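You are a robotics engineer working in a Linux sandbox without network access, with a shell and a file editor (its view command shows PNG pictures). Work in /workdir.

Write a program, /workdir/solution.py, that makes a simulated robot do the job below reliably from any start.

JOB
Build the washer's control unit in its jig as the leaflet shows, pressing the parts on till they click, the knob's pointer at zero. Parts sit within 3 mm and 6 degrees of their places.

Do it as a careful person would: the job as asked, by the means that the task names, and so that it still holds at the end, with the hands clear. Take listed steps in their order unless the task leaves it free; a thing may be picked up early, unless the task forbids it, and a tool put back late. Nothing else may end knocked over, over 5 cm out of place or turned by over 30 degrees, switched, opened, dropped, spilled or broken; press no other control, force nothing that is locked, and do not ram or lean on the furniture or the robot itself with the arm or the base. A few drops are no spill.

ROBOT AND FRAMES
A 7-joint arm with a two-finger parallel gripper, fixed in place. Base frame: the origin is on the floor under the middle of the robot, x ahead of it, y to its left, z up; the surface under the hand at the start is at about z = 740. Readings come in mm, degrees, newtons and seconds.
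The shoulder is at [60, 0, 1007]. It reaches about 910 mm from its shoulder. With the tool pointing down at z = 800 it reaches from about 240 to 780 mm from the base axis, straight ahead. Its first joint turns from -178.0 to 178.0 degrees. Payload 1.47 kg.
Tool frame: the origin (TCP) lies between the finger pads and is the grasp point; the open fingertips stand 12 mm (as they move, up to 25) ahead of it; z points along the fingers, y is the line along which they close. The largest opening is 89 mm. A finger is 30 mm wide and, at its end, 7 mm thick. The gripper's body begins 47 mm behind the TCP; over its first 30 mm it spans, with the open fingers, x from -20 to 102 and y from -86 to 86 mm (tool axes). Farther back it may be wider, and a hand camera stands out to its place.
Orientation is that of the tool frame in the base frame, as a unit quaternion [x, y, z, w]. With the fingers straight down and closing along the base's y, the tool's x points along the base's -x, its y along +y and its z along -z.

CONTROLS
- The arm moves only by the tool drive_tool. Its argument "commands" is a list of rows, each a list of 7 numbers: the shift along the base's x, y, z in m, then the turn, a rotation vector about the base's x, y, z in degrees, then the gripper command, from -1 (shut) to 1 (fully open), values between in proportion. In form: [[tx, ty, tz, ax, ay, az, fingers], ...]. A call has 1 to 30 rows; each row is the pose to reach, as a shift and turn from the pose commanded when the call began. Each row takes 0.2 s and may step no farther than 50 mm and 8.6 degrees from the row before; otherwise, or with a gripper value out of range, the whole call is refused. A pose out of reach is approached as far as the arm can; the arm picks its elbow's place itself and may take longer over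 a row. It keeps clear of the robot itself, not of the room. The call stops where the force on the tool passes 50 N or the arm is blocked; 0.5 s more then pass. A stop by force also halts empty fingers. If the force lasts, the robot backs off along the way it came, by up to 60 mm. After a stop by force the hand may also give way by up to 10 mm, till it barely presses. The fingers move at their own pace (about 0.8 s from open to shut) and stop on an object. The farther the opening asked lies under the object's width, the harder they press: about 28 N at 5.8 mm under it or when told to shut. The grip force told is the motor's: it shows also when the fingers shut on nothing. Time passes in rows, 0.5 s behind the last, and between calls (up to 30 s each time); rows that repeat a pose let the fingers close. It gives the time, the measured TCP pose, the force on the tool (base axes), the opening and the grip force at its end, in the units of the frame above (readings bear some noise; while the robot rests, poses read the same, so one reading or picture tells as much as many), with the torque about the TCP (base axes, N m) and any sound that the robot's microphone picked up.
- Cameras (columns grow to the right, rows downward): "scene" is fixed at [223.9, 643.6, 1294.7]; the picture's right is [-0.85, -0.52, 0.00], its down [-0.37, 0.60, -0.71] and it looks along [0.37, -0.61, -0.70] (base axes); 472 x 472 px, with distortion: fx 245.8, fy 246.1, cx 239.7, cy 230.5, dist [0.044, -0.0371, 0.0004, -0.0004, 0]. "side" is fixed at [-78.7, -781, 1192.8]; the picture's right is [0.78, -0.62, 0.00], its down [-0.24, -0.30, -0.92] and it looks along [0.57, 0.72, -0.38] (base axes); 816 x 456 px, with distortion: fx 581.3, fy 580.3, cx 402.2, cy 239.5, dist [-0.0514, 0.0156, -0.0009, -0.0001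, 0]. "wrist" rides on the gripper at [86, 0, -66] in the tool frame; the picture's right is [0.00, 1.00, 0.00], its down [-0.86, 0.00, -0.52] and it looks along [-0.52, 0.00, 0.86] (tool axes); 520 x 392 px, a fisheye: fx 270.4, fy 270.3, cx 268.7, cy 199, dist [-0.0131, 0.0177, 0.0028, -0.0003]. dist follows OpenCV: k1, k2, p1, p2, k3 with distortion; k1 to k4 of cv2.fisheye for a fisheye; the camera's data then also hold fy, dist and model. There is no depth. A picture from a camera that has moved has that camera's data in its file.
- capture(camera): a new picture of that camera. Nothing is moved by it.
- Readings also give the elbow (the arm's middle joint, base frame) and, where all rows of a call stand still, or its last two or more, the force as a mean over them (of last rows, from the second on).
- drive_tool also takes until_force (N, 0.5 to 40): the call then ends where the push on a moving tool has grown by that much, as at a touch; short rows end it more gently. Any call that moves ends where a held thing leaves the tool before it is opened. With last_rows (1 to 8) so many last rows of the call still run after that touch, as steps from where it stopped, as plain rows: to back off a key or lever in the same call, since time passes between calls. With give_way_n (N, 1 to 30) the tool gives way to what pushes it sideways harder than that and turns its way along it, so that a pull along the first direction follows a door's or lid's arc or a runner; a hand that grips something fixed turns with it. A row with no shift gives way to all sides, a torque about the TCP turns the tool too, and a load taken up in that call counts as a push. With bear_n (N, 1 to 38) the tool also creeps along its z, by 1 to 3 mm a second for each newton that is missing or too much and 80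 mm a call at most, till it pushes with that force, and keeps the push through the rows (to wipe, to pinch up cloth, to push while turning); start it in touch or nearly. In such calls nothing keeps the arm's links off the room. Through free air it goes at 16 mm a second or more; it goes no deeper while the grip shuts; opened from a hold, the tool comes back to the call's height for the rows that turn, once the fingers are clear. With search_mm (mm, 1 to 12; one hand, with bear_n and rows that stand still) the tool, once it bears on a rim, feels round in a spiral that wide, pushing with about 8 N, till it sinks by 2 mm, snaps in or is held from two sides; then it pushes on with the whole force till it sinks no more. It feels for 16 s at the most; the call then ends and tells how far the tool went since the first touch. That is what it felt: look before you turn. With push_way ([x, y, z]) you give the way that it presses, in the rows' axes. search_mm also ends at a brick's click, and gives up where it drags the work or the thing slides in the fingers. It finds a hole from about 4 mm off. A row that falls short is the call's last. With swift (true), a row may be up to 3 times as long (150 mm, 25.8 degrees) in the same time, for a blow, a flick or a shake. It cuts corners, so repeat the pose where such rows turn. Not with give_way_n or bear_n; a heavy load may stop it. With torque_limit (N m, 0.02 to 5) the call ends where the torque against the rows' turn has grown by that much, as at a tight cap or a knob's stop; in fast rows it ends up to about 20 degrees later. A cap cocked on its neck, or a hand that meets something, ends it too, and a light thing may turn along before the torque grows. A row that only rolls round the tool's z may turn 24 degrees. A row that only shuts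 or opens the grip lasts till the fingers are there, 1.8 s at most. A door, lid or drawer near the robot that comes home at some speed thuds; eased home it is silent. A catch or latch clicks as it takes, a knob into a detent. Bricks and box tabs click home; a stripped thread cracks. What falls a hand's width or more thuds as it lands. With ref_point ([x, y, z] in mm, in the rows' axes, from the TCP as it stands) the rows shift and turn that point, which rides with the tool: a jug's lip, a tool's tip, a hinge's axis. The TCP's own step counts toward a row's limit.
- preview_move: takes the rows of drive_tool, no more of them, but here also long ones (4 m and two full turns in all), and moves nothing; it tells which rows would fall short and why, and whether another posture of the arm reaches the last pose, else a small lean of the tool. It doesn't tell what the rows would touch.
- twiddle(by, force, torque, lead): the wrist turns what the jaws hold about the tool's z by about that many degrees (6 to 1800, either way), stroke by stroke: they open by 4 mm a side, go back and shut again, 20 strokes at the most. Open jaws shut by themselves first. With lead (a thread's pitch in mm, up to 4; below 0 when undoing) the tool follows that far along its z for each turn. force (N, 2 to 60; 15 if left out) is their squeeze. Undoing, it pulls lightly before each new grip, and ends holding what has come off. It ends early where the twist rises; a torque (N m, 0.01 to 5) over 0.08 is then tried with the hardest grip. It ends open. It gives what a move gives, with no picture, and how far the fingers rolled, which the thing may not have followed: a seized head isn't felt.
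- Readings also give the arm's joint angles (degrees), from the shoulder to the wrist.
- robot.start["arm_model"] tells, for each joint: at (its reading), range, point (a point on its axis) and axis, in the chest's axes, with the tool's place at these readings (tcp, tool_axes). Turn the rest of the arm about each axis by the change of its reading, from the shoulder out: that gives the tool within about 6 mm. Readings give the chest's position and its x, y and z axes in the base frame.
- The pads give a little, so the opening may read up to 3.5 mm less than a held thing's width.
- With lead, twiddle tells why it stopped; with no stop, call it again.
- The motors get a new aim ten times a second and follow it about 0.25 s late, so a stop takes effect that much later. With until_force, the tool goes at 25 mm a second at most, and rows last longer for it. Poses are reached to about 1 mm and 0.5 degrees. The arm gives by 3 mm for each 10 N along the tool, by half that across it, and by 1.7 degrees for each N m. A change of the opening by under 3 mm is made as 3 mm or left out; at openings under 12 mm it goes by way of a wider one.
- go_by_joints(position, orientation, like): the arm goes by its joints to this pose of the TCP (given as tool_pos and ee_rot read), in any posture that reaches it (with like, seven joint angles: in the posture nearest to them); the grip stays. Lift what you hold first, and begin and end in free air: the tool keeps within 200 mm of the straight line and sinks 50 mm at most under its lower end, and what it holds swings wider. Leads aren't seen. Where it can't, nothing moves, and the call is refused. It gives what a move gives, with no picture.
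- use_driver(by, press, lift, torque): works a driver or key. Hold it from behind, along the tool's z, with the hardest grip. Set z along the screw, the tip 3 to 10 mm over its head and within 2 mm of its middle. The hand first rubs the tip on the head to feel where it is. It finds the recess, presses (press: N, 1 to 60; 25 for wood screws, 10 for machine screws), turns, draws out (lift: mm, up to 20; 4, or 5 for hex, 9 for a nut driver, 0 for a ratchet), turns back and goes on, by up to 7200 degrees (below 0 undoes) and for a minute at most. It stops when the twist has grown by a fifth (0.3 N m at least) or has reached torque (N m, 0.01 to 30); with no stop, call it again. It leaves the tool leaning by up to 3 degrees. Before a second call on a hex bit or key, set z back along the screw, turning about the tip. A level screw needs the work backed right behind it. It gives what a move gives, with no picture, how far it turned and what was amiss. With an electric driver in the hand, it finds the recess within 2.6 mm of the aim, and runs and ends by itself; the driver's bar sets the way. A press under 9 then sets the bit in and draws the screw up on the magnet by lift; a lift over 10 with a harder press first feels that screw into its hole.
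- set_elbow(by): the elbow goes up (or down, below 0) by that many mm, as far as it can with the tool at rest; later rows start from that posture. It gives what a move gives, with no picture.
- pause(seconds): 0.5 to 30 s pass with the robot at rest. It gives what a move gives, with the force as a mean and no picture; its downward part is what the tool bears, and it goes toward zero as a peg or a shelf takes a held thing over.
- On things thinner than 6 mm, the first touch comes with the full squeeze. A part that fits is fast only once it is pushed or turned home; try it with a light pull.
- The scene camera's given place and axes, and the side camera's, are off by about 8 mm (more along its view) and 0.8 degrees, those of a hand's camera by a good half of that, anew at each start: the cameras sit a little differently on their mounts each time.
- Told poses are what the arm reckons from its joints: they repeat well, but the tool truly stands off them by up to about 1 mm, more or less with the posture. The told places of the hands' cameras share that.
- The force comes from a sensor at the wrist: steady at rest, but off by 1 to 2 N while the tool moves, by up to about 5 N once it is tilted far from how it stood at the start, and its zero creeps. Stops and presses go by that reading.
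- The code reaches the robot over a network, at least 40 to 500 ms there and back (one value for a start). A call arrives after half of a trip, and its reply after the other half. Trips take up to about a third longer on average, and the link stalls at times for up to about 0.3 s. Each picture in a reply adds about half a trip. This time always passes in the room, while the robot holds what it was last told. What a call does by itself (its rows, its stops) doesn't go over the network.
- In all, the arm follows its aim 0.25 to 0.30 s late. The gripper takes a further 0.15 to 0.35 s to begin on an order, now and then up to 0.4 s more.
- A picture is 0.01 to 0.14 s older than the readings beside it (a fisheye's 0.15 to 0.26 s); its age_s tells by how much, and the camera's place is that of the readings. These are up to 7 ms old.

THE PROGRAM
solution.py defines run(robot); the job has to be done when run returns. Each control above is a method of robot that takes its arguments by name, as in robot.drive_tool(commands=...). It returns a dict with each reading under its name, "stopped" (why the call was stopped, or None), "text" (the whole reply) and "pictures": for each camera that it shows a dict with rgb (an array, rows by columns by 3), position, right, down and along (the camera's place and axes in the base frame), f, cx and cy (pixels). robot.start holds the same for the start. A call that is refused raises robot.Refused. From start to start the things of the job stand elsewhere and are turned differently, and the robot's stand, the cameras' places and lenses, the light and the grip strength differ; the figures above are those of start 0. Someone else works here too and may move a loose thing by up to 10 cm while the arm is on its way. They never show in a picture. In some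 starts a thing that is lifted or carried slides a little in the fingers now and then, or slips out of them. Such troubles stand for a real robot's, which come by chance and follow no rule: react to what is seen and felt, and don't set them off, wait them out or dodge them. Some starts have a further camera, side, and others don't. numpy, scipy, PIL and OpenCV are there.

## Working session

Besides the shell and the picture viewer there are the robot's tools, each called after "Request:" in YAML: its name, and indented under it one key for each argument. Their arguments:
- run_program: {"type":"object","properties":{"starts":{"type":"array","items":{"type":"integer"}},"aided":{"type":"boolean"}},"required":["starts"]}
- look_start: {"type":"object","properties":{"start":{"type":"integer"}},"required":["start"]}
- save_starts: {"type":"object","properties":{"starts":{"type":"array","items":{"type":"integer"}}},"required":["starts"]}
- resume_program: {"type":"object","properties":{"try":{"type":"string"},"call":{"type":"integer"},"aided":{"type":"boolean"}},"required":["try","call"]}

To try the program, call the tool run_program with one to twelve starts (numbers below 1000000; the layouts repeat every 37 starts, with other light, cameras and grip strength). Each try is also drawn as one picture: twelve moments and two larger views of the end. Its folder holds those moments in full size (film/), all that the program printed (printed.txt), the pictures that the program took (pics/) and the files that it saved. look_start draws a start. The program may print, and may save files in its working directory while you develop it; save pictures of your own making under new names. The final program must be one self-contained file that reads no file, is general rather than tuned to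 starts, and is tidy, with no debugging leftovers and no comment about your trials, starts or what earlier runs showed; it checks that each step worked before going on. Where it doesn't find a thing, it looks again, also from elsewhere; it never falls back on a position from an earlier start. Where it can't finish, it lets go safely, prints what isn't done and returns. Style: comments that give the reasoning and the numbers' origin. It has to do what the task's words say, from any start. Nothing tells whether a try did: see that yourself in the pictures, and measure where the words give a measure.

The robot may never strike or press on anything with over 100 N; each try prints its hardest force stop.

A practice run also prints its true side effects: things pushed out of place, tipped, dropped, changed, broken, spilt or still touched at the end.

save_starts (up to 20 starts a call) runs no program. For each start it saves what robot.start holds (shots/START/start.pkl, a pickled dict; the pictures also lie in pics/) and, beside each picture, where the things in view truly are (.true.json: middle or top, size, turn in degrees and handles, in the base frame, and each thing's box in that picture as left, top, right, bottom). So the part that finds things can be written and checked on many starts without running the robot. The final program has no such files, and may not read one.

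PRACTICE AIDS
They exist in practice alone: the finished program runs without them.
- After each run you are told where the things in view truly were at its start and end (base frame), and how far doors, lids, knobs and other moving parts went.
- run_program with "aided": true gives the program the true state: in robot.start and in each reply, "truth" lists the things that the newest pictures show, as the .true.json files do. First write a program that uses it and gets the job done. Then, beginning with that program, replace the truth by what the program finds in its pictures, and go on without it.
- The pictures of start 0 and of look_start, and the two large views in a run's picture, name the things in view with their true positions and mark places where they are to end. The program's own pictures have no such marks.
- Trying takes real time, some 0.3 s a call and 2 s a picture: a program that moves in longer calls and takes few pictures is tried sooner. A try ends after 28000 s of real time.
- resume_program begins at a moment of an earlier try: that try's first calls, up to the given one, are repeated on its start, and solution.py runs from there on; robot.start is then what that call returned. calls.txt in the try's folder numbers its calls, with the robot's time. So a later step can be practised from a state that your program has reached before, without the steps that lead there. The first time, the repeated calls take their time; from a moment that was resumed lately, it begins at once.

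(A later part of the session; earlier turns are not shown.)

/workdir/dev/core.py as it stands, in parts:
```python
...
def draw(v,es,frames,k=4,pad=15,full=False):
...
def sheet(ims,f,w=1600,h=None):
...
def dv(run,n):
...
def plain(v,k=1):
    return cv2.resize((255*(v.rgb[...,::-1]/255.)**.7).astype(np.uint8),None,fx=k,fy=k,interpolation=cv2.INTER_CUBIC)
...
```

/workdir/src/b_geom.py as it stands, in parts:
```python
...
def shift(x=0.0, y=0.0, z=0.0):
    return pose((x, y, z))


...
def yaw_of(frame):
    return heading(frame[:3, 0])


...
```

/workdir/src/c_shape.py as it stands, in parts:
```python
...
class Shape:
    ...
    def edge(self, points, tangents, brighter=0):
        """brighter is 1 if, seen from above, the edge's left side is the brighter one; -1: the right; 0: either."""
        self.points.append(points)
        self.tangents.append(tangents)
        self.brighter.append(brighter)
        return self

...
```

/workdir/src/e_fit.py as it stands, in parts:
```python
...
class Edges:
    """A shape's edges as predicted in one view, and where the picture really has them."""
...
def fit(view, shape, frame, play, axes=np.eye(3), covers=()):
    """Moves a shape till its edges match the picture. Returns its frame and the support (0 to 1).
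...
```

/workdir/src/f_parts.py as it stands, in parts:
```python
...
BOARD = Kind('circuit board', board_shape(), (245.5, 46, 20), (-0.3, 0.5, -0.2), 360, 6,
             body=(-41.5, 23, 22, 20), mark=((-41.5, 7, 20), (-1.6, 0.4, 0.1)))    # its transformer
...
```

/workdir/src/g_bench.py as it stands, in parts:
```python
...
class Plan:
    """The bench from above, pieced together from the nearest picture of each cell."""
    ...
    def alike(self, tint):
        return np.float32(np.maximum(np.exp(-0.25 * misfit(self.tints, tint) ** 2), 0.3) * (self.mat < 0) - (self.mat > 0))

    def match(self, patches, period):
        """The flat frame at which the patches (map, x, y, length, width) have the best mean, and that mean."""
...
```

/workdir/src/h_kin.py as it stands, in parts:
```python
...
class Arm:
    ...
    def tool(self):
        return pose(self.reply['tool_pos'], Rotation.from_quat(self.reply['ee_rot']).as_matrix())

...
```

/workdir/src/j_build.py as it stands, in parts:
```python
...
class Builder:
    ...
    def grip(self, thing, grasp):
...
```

View /workdir/tmp/a.png

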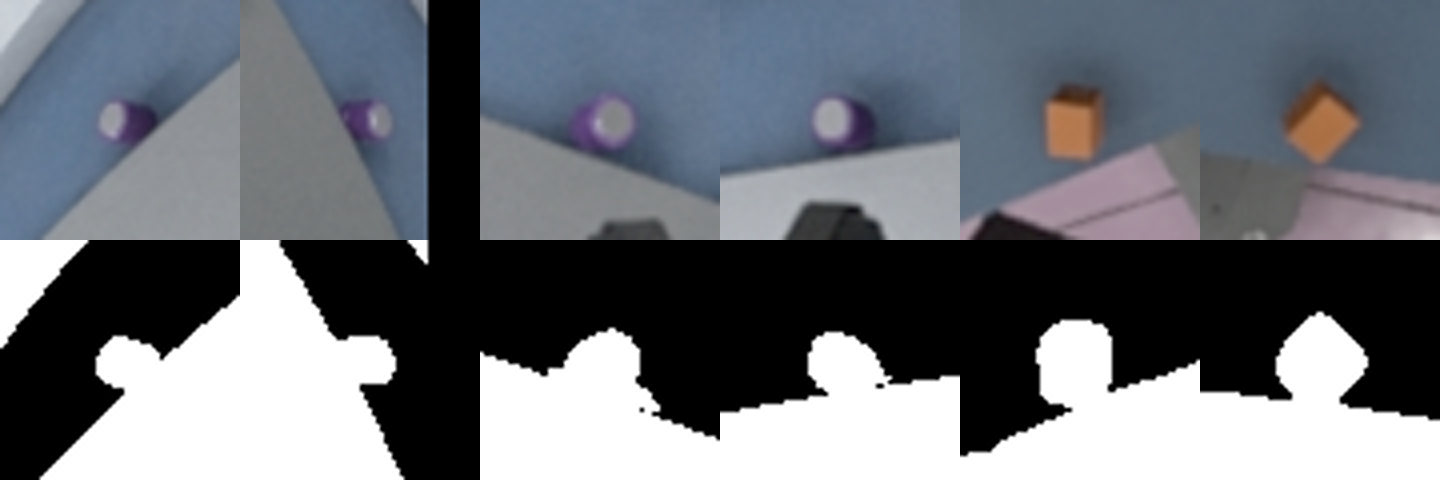

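```bash
cd /workdir/dev
cat > t1.py <<'EOF'
from core import *
import re
ims=[]
for n in (28,29,30):
    v=dv('015_start2',n); ims.append(plain(v)); print([t['centre'] for t in v.d['truth'] if 'board' in t['name']])
plan=Plan([v],np.array([135,535,750.]),320,748); kind=BOARD
length,width,_=kind.size
patches=[(plan.alike(kind.tint),0,0,length-8,width-8)]*4
for side in (-1,1): patches+=[(plan.mat,0,side*(width/2+14),length,12),(plan.mat,side*(length/2+20),0,24,width)]
f,s=plan.match(patches,180); print(f[:3,3],yaw_of(f),s)
sheet(ims,'/workdir/tmp/a.png',1600)
import collections
R=collections.defaultdict(list)
for f in sorted(glob.glob('/workdir/runs/015_*/log.txt')):
    L=open(f).read().splitlines(); row=[]
    for i,l in enumerate(L[:-3]):
        if 'truth in tool' in l and 'gripped' not in L[i-1]:
            h=[x for x in L[i+1:i+3] if ' held ' in x]
            if not h or ' laid ' in L[i+2]: continue
            name=l.split('tool ')[1].split(' [')[0]; t=np.array(re.search(r'\[(.*?)\]',l).group(1).split(),float)
            a=[np.array(x.split(),float) for x in re.findall(r'\[(.*?)\]',h[0])]
            if abs(t[2])<1.5: R[name].append([t[0],a[2][0]-t[0],t[1],a[2][1]-t[1],a[0][2]-t[2],a[1][1],float(h[0].split()[-1])]); row.append([t[0],a[2][0]-t[0]])
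    print(f.split('/')[3],np.mean(row,0),np.std(row,0))
print('true x, fit err x, true y, fit err y, 3dof z err, tilt, support')
for k,r in R.items(): print(f'{k:18}',len(r),np.mean(r,0),np.std(r,0),np.min(r,0)[-1])
EOF
python3 t1.py
```

```text
[[135.0, 535.0, 750.0]]
[[191.0, 470.0, 750.0]]
[[191.0, 470.0, 750.0]]
[183. 479. 748.] 111.0 0.5461653470993042
015_start2 [-0.22 -0.31] [0.58 0.4 ]
015_start3 [-0.23  0.67] [0. 0.]
015_start4 [ 0.38 -0.1 ] [0.38 0.68]
015_start5 [-0.51  0.2 ] [0.71 0.69]
015_start6 [-0.24 -0.49] [0. 0.]
015_start7 [-0.4  -0.15] [0.52 0.52]
015_start8 [ 0.32 -0.08] [0.48 0.58]
015_start9 [-0.11 -0.5 ] [0.38 0.52]
true x, fit err x, true y, fit err y, 3dof z err, tilt, support
unit housing       8 [ 0.06 -0.1  -0.07 -0.08  0.05  0.12  0.52] [0.4  0.6  0.46 0.5  1.36 0.53 0.03] 0.48
circuit board      6 [-0.17  0.03  0.16  0.09 -0.79  0.42  0.63] [0.55 0.24 0.3  0.52 1.05 0.3  0.09] 0.5
purple capacitor   6 [-0.37 -0.86 -0.09  0.04 -0.51  2.72  0.66] [0.14 0.46 0.31 0.7  1.74 2.2  0.05] 0.57
selector switch    6 [-0.31 -0.16  0.17 -0.15  0.32  0.62  0.67] [0.94 0.33 0.52 0.92 1.22 0.94 0.03] 0.61
display module     6 [ 0.02 -0.45 -0.26  0.09 -0.04  0.77  0.73] [0.84 0.64 0.32 0.51 0.53 0.3  0.05] 0.65
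buzzer             6 [ 0.09 -0.5  -0.22  0.38  0.67 -1.27  0.68] [0.39 0.56 0.47 0.59 1.45 2.04 0.03] 0.64
relay              17 [-0.02  0.01 -0.04 -0.11  0.42  1.19  0.77] [0.49 0.43 0.33 0.54 1.4  1.56 0.05] 0.68
fascia             5 [ 0.31 -0.25 -0.14  0.37  0.26 -0.32  0.72] [0.56 0.42 0.33 0.52 0.39 0.38 0.21] 0.31
dial ring          5 [-0.48 -0.22  0.09  0.03 -1.31  0.9   0.67] [0.57 0.3  0.27 0.66 1.25 0.85 0.04] 0.64
display bezel      5 [-0.1   0.15  0.05 -0.29 -0.27  1.32  0.65] [0.95 0.97 0.2  0.32 1.59 1.47 0.11] 0.51
programme knob     5 [-0.11 -0.42 -0.06  0.18  0.06 -0.06  0.64] [0.43 0.7  0.32 0.3  0.55 0.38 0.03] 0.61
grey button cap    10 [-0.07  0.14 -0.01  0.07  1.88  1.71  0.59] [0.56 0.75 0.31 0.46 0.69 0.67 0.05] 0.49
red button cap     4 [ 0.28  0.28 -0.13  0.43  2.51 -0.61  0.69] [0.34 0.25 0.32 0.43 0.49 0.67 0.05] 0.62
```

View /workdir/tmp/a.png

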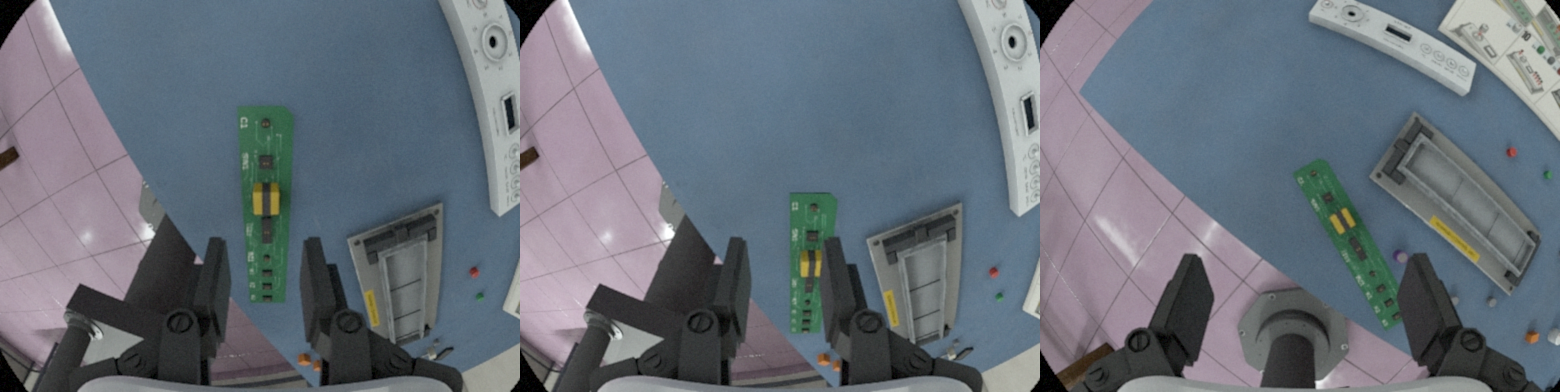

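```bash
cd /workdir/dev && cat > t1.py <<'EOF'
from core import *
ims=[]
for run,n in (('014_start0',59),('014_start0',60),('015_start9',75),('015_start2',17),('015_start2',23),('015_start2',43)):
    v=dv(run,n); h=v.held; f,s=fit(v,h.shape,h.frame,(4,1,0,0,0,3),v.tool[:3,:3])
    o=[round(fit(v,h.shape,h.frame@shift(dx),(4,1,0,0,0,3),v.tool[:3,:3])[1],2) for dx in (-60,-44,-22,-12,12,22,44,60)]
    print(run,n,round(s,2),o); e=Edges(v,h.shape,f,2); ims.append(draw(v,[e],[f],2,10))
sheet(ims,'/workdir/tmp/a.png',1500,520)
EOF
python3 t1.py
```

```text
014_start0 59 0.27 [0.17, 0.29, 0.11, 0.11, 0.1, 0.06, 0.15, 0.16]
014_start0 60 0.31 [0.14, 0.33, 0.1, 0.12, 0.09, 0.07, 0.12, 0.17]
015_start9 75 0.83 [0.15, 0.48, 0.7, 0.1, 0.05, 0.74, 0.46, 0.14]
015_start2 17 0.56 [0.24, 0.05, 0.03, 0.2, 0.24, 0.15, 0.05, 0.11]
015_start2 23 0.51 [0.14, 0.05, 0.02, 0.28, 0.05, 0.04, 0.03, 0.08]
015_start2 43 0.71 [0.22, 0.24, 0.2, 0.23, 0.31, 0.25, 0.38, 0.29]
```

View /workdir/tmp/a.png

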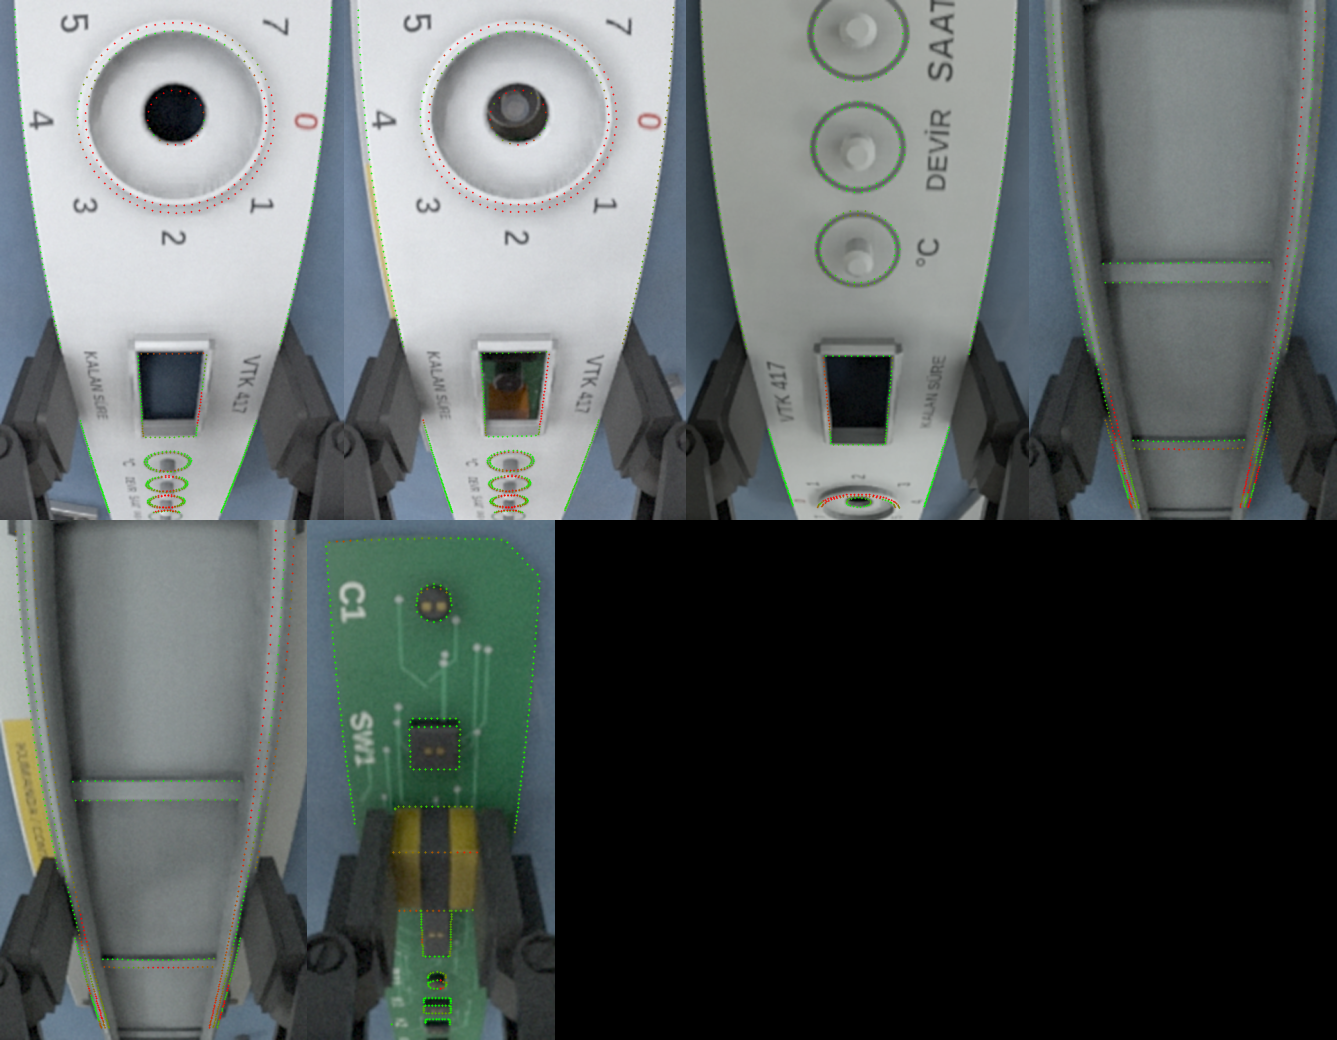

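```bash
cd /workdir && ls -la src dev && wc -l src/*.py && cat dev/mk.sh
```

```text
dev:
total 100
drwxr-xr-x  2 agent agent 4096 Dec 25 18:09 .
drwxr-xr-x 10 agent agent 4096 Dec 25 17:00 ..
-rw-r--r--  1 agent agent 3884 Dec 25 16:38 ba.py
-rw-r--r--  1 agent agent  578 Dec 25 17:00 collect.py
-rw-r--r--  1 agent agent 3467 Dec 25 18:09 core.py
-rw-r--r--  1 agent agent 3324 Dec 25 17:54 debug.py
-rw-r--r--  1 agent agent 2605 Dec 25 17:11 dims.py
-rw-r--r--  1 agent agent 1206 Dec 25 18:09 ev.py
-rw-r--r--  1 agent agent  368 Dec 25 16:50 exp.py
-rw-r--r--  1 agent agent 1145 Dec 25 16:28 kin0.py
-rw-r--r--  1 agent agent 2058 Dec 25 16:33 lib0.py
-rw-r--r--  1 agent agent 2163 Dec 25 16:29 lib1.py
-rw-r--r--  1 agent agent 1837 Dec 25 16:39 meas.py
-rwxr-xr-x  1 agent agent  177 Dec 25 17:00 mk.sh
-rw-r--r--  1 agent agent  600 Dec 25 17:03 mos.py
-rw-r--r--  1 agent agent 1997 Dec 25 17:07 seg.py
-rw-r--r--  1 agent agent  482 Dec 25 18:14 t1.py
-rw-r--r--  1 agent agent 1499 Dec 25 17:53 t2.py
-rw-r--r--  1 agent agent 2354 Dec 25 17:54 t3.py
-rw-r--r--  1 agent agent 1875 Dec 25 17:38 t_bench.py
-rw-r--r--  1 agent agent 1240 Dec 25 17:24 t_cover.py
-rw-r--r--  1 agent agent 1480 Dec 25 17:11 t_fit.py
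-rw-r--r--  1 agent agent  756 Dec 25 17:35 t_leaf.py
-rw-r--r--  1 agent agent  908 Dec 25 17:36 t_leaf2.py
-rw-r--r--  1 agent agent 1627 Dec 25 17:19 t_plan.py

src:
total 96
drwxr-xr-x  2 agent agent  4096 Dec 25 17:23 .
drwxr-xr-x 10 agent agent  4096 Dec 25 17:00 ..
-rw-r--r--  1 agent agent   141 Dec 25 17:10 a_head.py
-rw-r--r--  1 agent agent  1817 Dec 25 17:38 b_geom.py
-rw-r--r--  1 agent agent  5938 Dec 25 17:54 c_shape.py
-rw-r--r--  1 agent agent  3961 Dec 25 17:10 d_view.py
-rw-r--r--  1 agent agent  8303 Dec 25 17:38 e_fit.py
-rw-r--r--  1 agent agent  6338 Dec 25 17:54 f_parts.py
-rw-r--r--  1 agent agent 11050 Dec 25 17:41 g_bench.py
-rw-r--r--  1 agent agent  6782 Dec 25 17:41 h_kin.py
-rw-r--r--  1 agent agent 11869 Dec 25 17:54 i_plan.py
-rw-r--r--  1 agent agent 16027 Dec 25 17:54 j_build.py
    7 src/a_head.py
   78 src/b_geom.py
  116 src/c_shape.py
   84 src/d_view.py
  153 src/e_fit.py
  121 src/f_parts.py
  216 src/g_bench.py
  156 src/h_kin.py
  212 src/i_plan.py
  336 src/j_build.py
 1479 total
#!/bin/bash
# usage: mk.sh extra.py ... : builds solution.py from src plus the extra files
cd /workdir; cat src/[a-y]_*.py "$@" > solution.py; python3 -m py_compile solution.py
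```

```bash
cd /workdir && cat src/a_head.py src/b_geom.py src/c_shape.py src/d_view.py
```

```text
from dataclasses import dataclass
from itertools import product

import cv2
import numpy as np
from scipy.spatial.transform import Rotation


# ---------------------------------------------------------------- geometry
# Poses are 4 x 4 matrices, lengths are in mm and angles in degrees.

UP = np.array([0.0, 0.0, 1.0])


def turn(vector):
    """The rotation matrix of a rotation vector."""
    return cv2.Rodrigues(np.radians(np.array(vector, float)))[0]


def turn_of(matrix):
    """The rotation vector of a rotation matrix."""
    return Rotation.from_matrix(matrix[:3, :3]).as_rotvec(degrees=True)


def pose(position=(0, 0, 0), rotation=None):
    out = np.eye(4)
    out[:3, 3] = position
    if rotation is not None:
        out[:3, :3] = rotation
    return out


def shift(x=0.0, y=0.0, z=0.0):
    return pose((x, y, z))


def spin(x=0.0, y=0.0, z=0.0):
    return pose(rotation=turn((x, y, z)))


def flat(x, y, z, yaw=0.0):
    return pose((x, y, z), turn((0, 0, yaw)))


def inverse(frame):
    return pose(-frame[:3, :3].T @ frame[:3, 3], frame[:3, :3].T)


def apply(frame, points):
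    return np.asarray(points, float) @ frame[:3, :3].T + frame[:3, 3]


def nudged(frame, step):
    """The frame shifted by step[:3] and turned by step[3:], in its own axes."""
    return frame @ pose(step[:3], turn(step[3:6]))


def wrap(angle, period=360.0):
    return (angle + period / 2) % period - period / 2


def heading(vector):
    return float(np.degrees(np.arctan2(vector[1], vector[0])))


def direction(yaw):
    return np.array([np.cos(np.radians(yaw)), np.sin(np.radians(yaw)), 0.0])


def yaw_of(frame):
    return heading(frame[:3, 0])


def angle_between(a, b):
    return float(np.degrees(np.arccos(np.clip(np.dot(a, b), -1, 1))))


def lattice(xs, ys, zs):
    return np.array(list(product(xs, ys, zs)), float)


def gap(a, b):
    """The distance of two poses, seen from above."""
    return float(np.linalg.norm(a[:2, 3] - b[:2, 3]))


# ---------------------------------------------------------------- shapes

CORNERS = ((-1, -1), (1, -1), (1, 1), (-1, 1))


class Shape:
    """A rigid thing as the camera sees it: its edges, and the solids that hide them."""

    def __init__(self, spacing=1.0):
        self.spacing = spacing
        self.points, self.tangents, self.brighter = [], [], []
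        self.boxes, self.drums = [], []

    def edge(self, points, tangents, brighter=0):
        """brighter is 1 if, seen from above, the edge's left side is the brighter one; -1: the right; 0: either."""
        self.points.append(points)
        self.tangents.append(tangents)
        self.brighter.append(brighter)
        return self

    def line(self, a, b, brighter=0):
        a, b = np.array(a, float), np.array(b, float)
        length = np.linalg.norm(b - a)
        count = max(2, int(length / self.spacing))
        # Corners are blurred in a picture, so the samples keep 0.8 mm off them.
        along = np.linspace(0.8, length - 0.8, count)[:, None] / length
        return self.edge(a + along * (b - a), np.tile((b - a) / length, (count, 1)), brighter)

    def outline(self, corners, z, brighter=0):
        for a, b in zip(corners, corners[1:] + corners[:1]):
            self.line((*a, z), (*b, z), brighter)
        return self

    def rectangle(self, x, y, length, width, z, brighter=0):
        """Like a circle, it runs anticlockwise: its left side is its inside."""
        return self.outline([(x + i * length / 2, y + j * width / 2) for i, j in CORNERS], z, brighter)

    def circle(self, x, y, diameter, z, brighter=0):
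        a = np.linspace(0, 2 * np.pi, max(16, int(np.pi * diameter / self.spacing)), endpoint=False)
        return self.edge(np.c_[x + diameter / 2 * np.cos(a), y + diameter / 2 * np.sin(a), 0 * a + z],
                         np.c_[-np.sin(a), np.cos(a), 0 * a], brighter)

    def solid(self, x, y, length, width, low, high):
        self.boxes.append([[x - length / 2, y - width / 2, low], [x + length / 2, y + width / 2, high]])
        return self

    def box(self, x, y, length, width, low, high, hollow=False):
        self.rectangle(x, y, length, width, high).rectangle(x, y, length, width, low)
        if high - low > 4:
            for i, j in CORNERS:
                corner = (x + i * length / 2, y + j * width / 2)
                self.line((*corner, low), (*corner, high))
        if not hollow:
            return self.solid(x, y, length, width, low, high)
        for side in (-1, 1):
            self.solid(x, y + side * (width / 2 - 2), length, 4, low, high)
            self.solid(x + side * (length / 2 - 2), y, 4, width, low, high)
        return self

    def drum(self, x, y, diameter, low, high, bevel=0.0):
        """An upright cylinder, its top edge bevelled at 45 degrees."""
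        self.circle(x, y, diameter - 2 * bevel, high).circle(x, y, diameter, low)
        self.drums.append((x, y, diameter / 2, low, high - bevel))
        if bevel:
            self.circle(x, y, diameter, high - bevel)
            self.drums.append((x, y, diameter / 2 - bevel, high - bevel, high))
        return self

    def joined(self, other, x, z):
        """A new shape: this one with the other set on it."""
        both, offset = Shape(self.spacing), np.array([x, 0, z])
        both.points = self.points + [points + offset for points in other.points]
        both.tangents, both.brighter = self.tangents + other.tangents, self.brighter + other.brighter
        both.boxes = self.boxes + [np.array(box) + offset for box in other.boxes]
        both.drums = self.drums + [np.array(drum) + (x, 0, 0, z, z) for drum in other.drums]
        return both

    def hides(self, eye, points, margin=-0.15):
        """Which of the points the solids, grown by the margin, hide from the eye."""
        ray = points - eye
        ray = np.where(np.abs(ray) < 1e-9, 1e-9, ray)
        hidden = np.zeros(len(points), bool)
        for low, high in self.boxes:
            a, b = (np.array(low) - margin - eye) / ray, (np.array(high) + margin - eye) / ray
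            enter, leave = np.minimum(a, b).max(1), np.maximum(a, b).min(1)
            hidden |= (enter < leave) & (enter < 1) & (leave > 0)
        for x, y, radius, low, high in self.drums:
            off = eye[:2] - (x, y)
            square = (ray[:, :2] ** 2).sum(1)
            middle = -(ray[:, :2] @ off) / square
            spread = middle ** 2 - (off @ off - (radius + margin) ** 2) / square
            half = np.sqrt(np.maximum(spread, 0))
            a, b = (low - margin - eye[2]) / ray[:, 2], (high + margin - eye[2]) / ray[:, 2]
            enter = np.maximum(middle - half, np.minimum(a, b))
            leave = np.minimum(middle + half, np.maximum(a, b))
            hidden |= (spread > 0) & (enter < leave) & (enter < 1) & (leave > 0)
        return hidden

    def edges(self, eye):
        """The points, tangents, edge numbers and brighter sides of what the eye sees."""
        points, tangents = list(self.points), list(self.tangents)
        for x, y, radius, low, high in self.drums:
            distance = np.hypot(eye[0] - x, eye[1] - y)
            if distance > 1.5 * radius and high - low > 2:
                z = np.linspace(low + 0.8, high - 0.8, max(2, int((high - low) / self.spacing)))
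                for side in (-1, 1):
                    a = np.arctan2(eye[1] - y, eye[0] - x) + side * np.arccos(radius / distance)
                    points.append(np.c_[0 * z + x + radius * np.cos(a), 0 * z + y + radius * np.sin(a), z])
                    tangents.append(np.tile(UP, (len(z), 1)))
        number = np.concatenate([np.full(len(p), i) for i, p in enumerate(points)])
        brighter = np.r_[self.brighter, np.zeros(len(points))][number]
        points, tangents = np.vstack(points), np.vstack(tangents)
        seen = ~self.hides(eye, points)
        return points[seen], tangents[seen], number[seen], brighter[seen]


# ---------------------------------------------------------------- pictures

# How far the fingertips stand ahead of the TCP at each opening, found by
# touching the bench with them.
TIP_DEPTH = ((0, 8, 18, 31, 44, 58, 71, 89), (24.5, 25.0, 25.3, 24.9, 23.9, 21.7, 18.5, 12.3))


def tip_depth(opening):
    return float(np.interp(opening, *TIP_DEPTH))


def finger_solids(opening):
    """The fingers and their links in the tool frame (30 mm wide, 7 mm thick at the end)."""
    tip, solids = tip_depth(opening), Shape()
    for side in (-1, 1):
        solids.solid(0, side * (opening / 2 + 4), 30, 8, tip - 60, tip)
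        solids.solid(0, side * (opening / 2 + 20), 38, 32, -70, tip - 42)
    return solids.solid(0, 0, 76, 170, -110, -47)


class View:
    """A picture of the wrist camera, with the tool's pose and opening at that time."""

    def __init__(self, picture, tool, opening, mount):
        self.rgb = picture['rgb']
        # The square root evens out the grain between dark and bright parts.
        self.tones = cv2.GaussianBlur(np.sqrt(self.rgb.astype(np.float32) + 6) * 16, (0, 0), 0.6)
        logs = np.log(cv2.GaussianBlur(self.rgb.astype(np.float32), (0, 0), 0.9) + 3)
        # Blueness, greenness and brightness as logarithms: light and exposure only add to them.
        self.tints = logs @ np.float32([[-1, 0, 1], [-0.5, 1, -0.5], [1 / 3, 1 / 3, 1 / 3]]).T
        self.focal = np.array([picture['f'], picture['fy']])
        self.centre = np.array([picture['cx'], picture['cy']])
        self.dist = np.array(picture['dist'], float)
        axes = np.stack([picture[name] for name in ('right', 'down', 'along')], 1)
        self.told = pose(picture['position'], Rotation.from_matrix(axes).as_matrix())
        self.tool, self.opening = tool, opening
        self.fingers = finger_solids(opening)
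        self.remount(mount)

    def remount(self, mount):
        """Corrects the told camera pose by the mounting error."""
        self.camera = self.told @ mount
        self.eye = self.camera[:3, 3]

    def bend(self, angle):
        square = angle ** 2
        return angle * (1 + square * np.polyval(self.dist[::-1], square))

    def project(self, points, camera=None):
        camera = self.camera if camera is None else camera
        local = (points - camera[:3, 3]) @ camera[:3, :3]
        off_axis = np.hypot(local[..., 0], local[..., 1]) + 1e-9
        scale = self.bend(np.minimum(np.arctan2(off_axis, local[..., 2]), 1.5)) / off_axis
        return self.centre + self.focal * local[..., :2] * scale[..., None]

    def rays(self, pixels):
        local = (np.asarray(pixels, float) - self.centre) / self.focal
        bent = np.linalg.norm(local, axis=-1, keepdims=True) + 1e-9
        angle = bent
        for _ in range(6):
            angle = angle + bent - self.bend(angle)
        return np.concatenate([local / bent * np.sin(angle), np.cos(angle)], -1) @ self.camera[:3, :3].T

    def on_level(self, pixels, z):
        rays = self.rays(pixels)
        return self.eye + rays * (z - self.eye[2]) / np.minimum(rays[..., 2:], -1e-3)

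    def inside(self, pixels, border=5):
        """Whether pixels lie in the picture and in the lens's image circle."""
        rows, columns = self.rgb.shape[:2]
        u, v = pixels[..., 0], pixels[..., 1]
        return ((u > border) & (u < columns - 1 - border) & (v > border) & (v < rows - 1 - border)
                & (np.hypot(u - columns / 2, v - rows / 2) < 0.53 * columns - border))

    def shows(self, points, margin=1.5):
        to_tool = inverse(self.tool)
        return self.inside(self.project(points)) & ~self.fingers.hides(
            apply(to_tool, self.eye), apply(to_tool, points), margin)

    def sample(self, pixels, image=None):
        pixels = pixels.astype(np.float32)
        return cv2.remap(self.tones if image is None else image, pixels[..., 0], pixels[..., 1],
                         cv2.INTER_LINEAR, borderMode=cv2.BORDER_REPLICATE)
```

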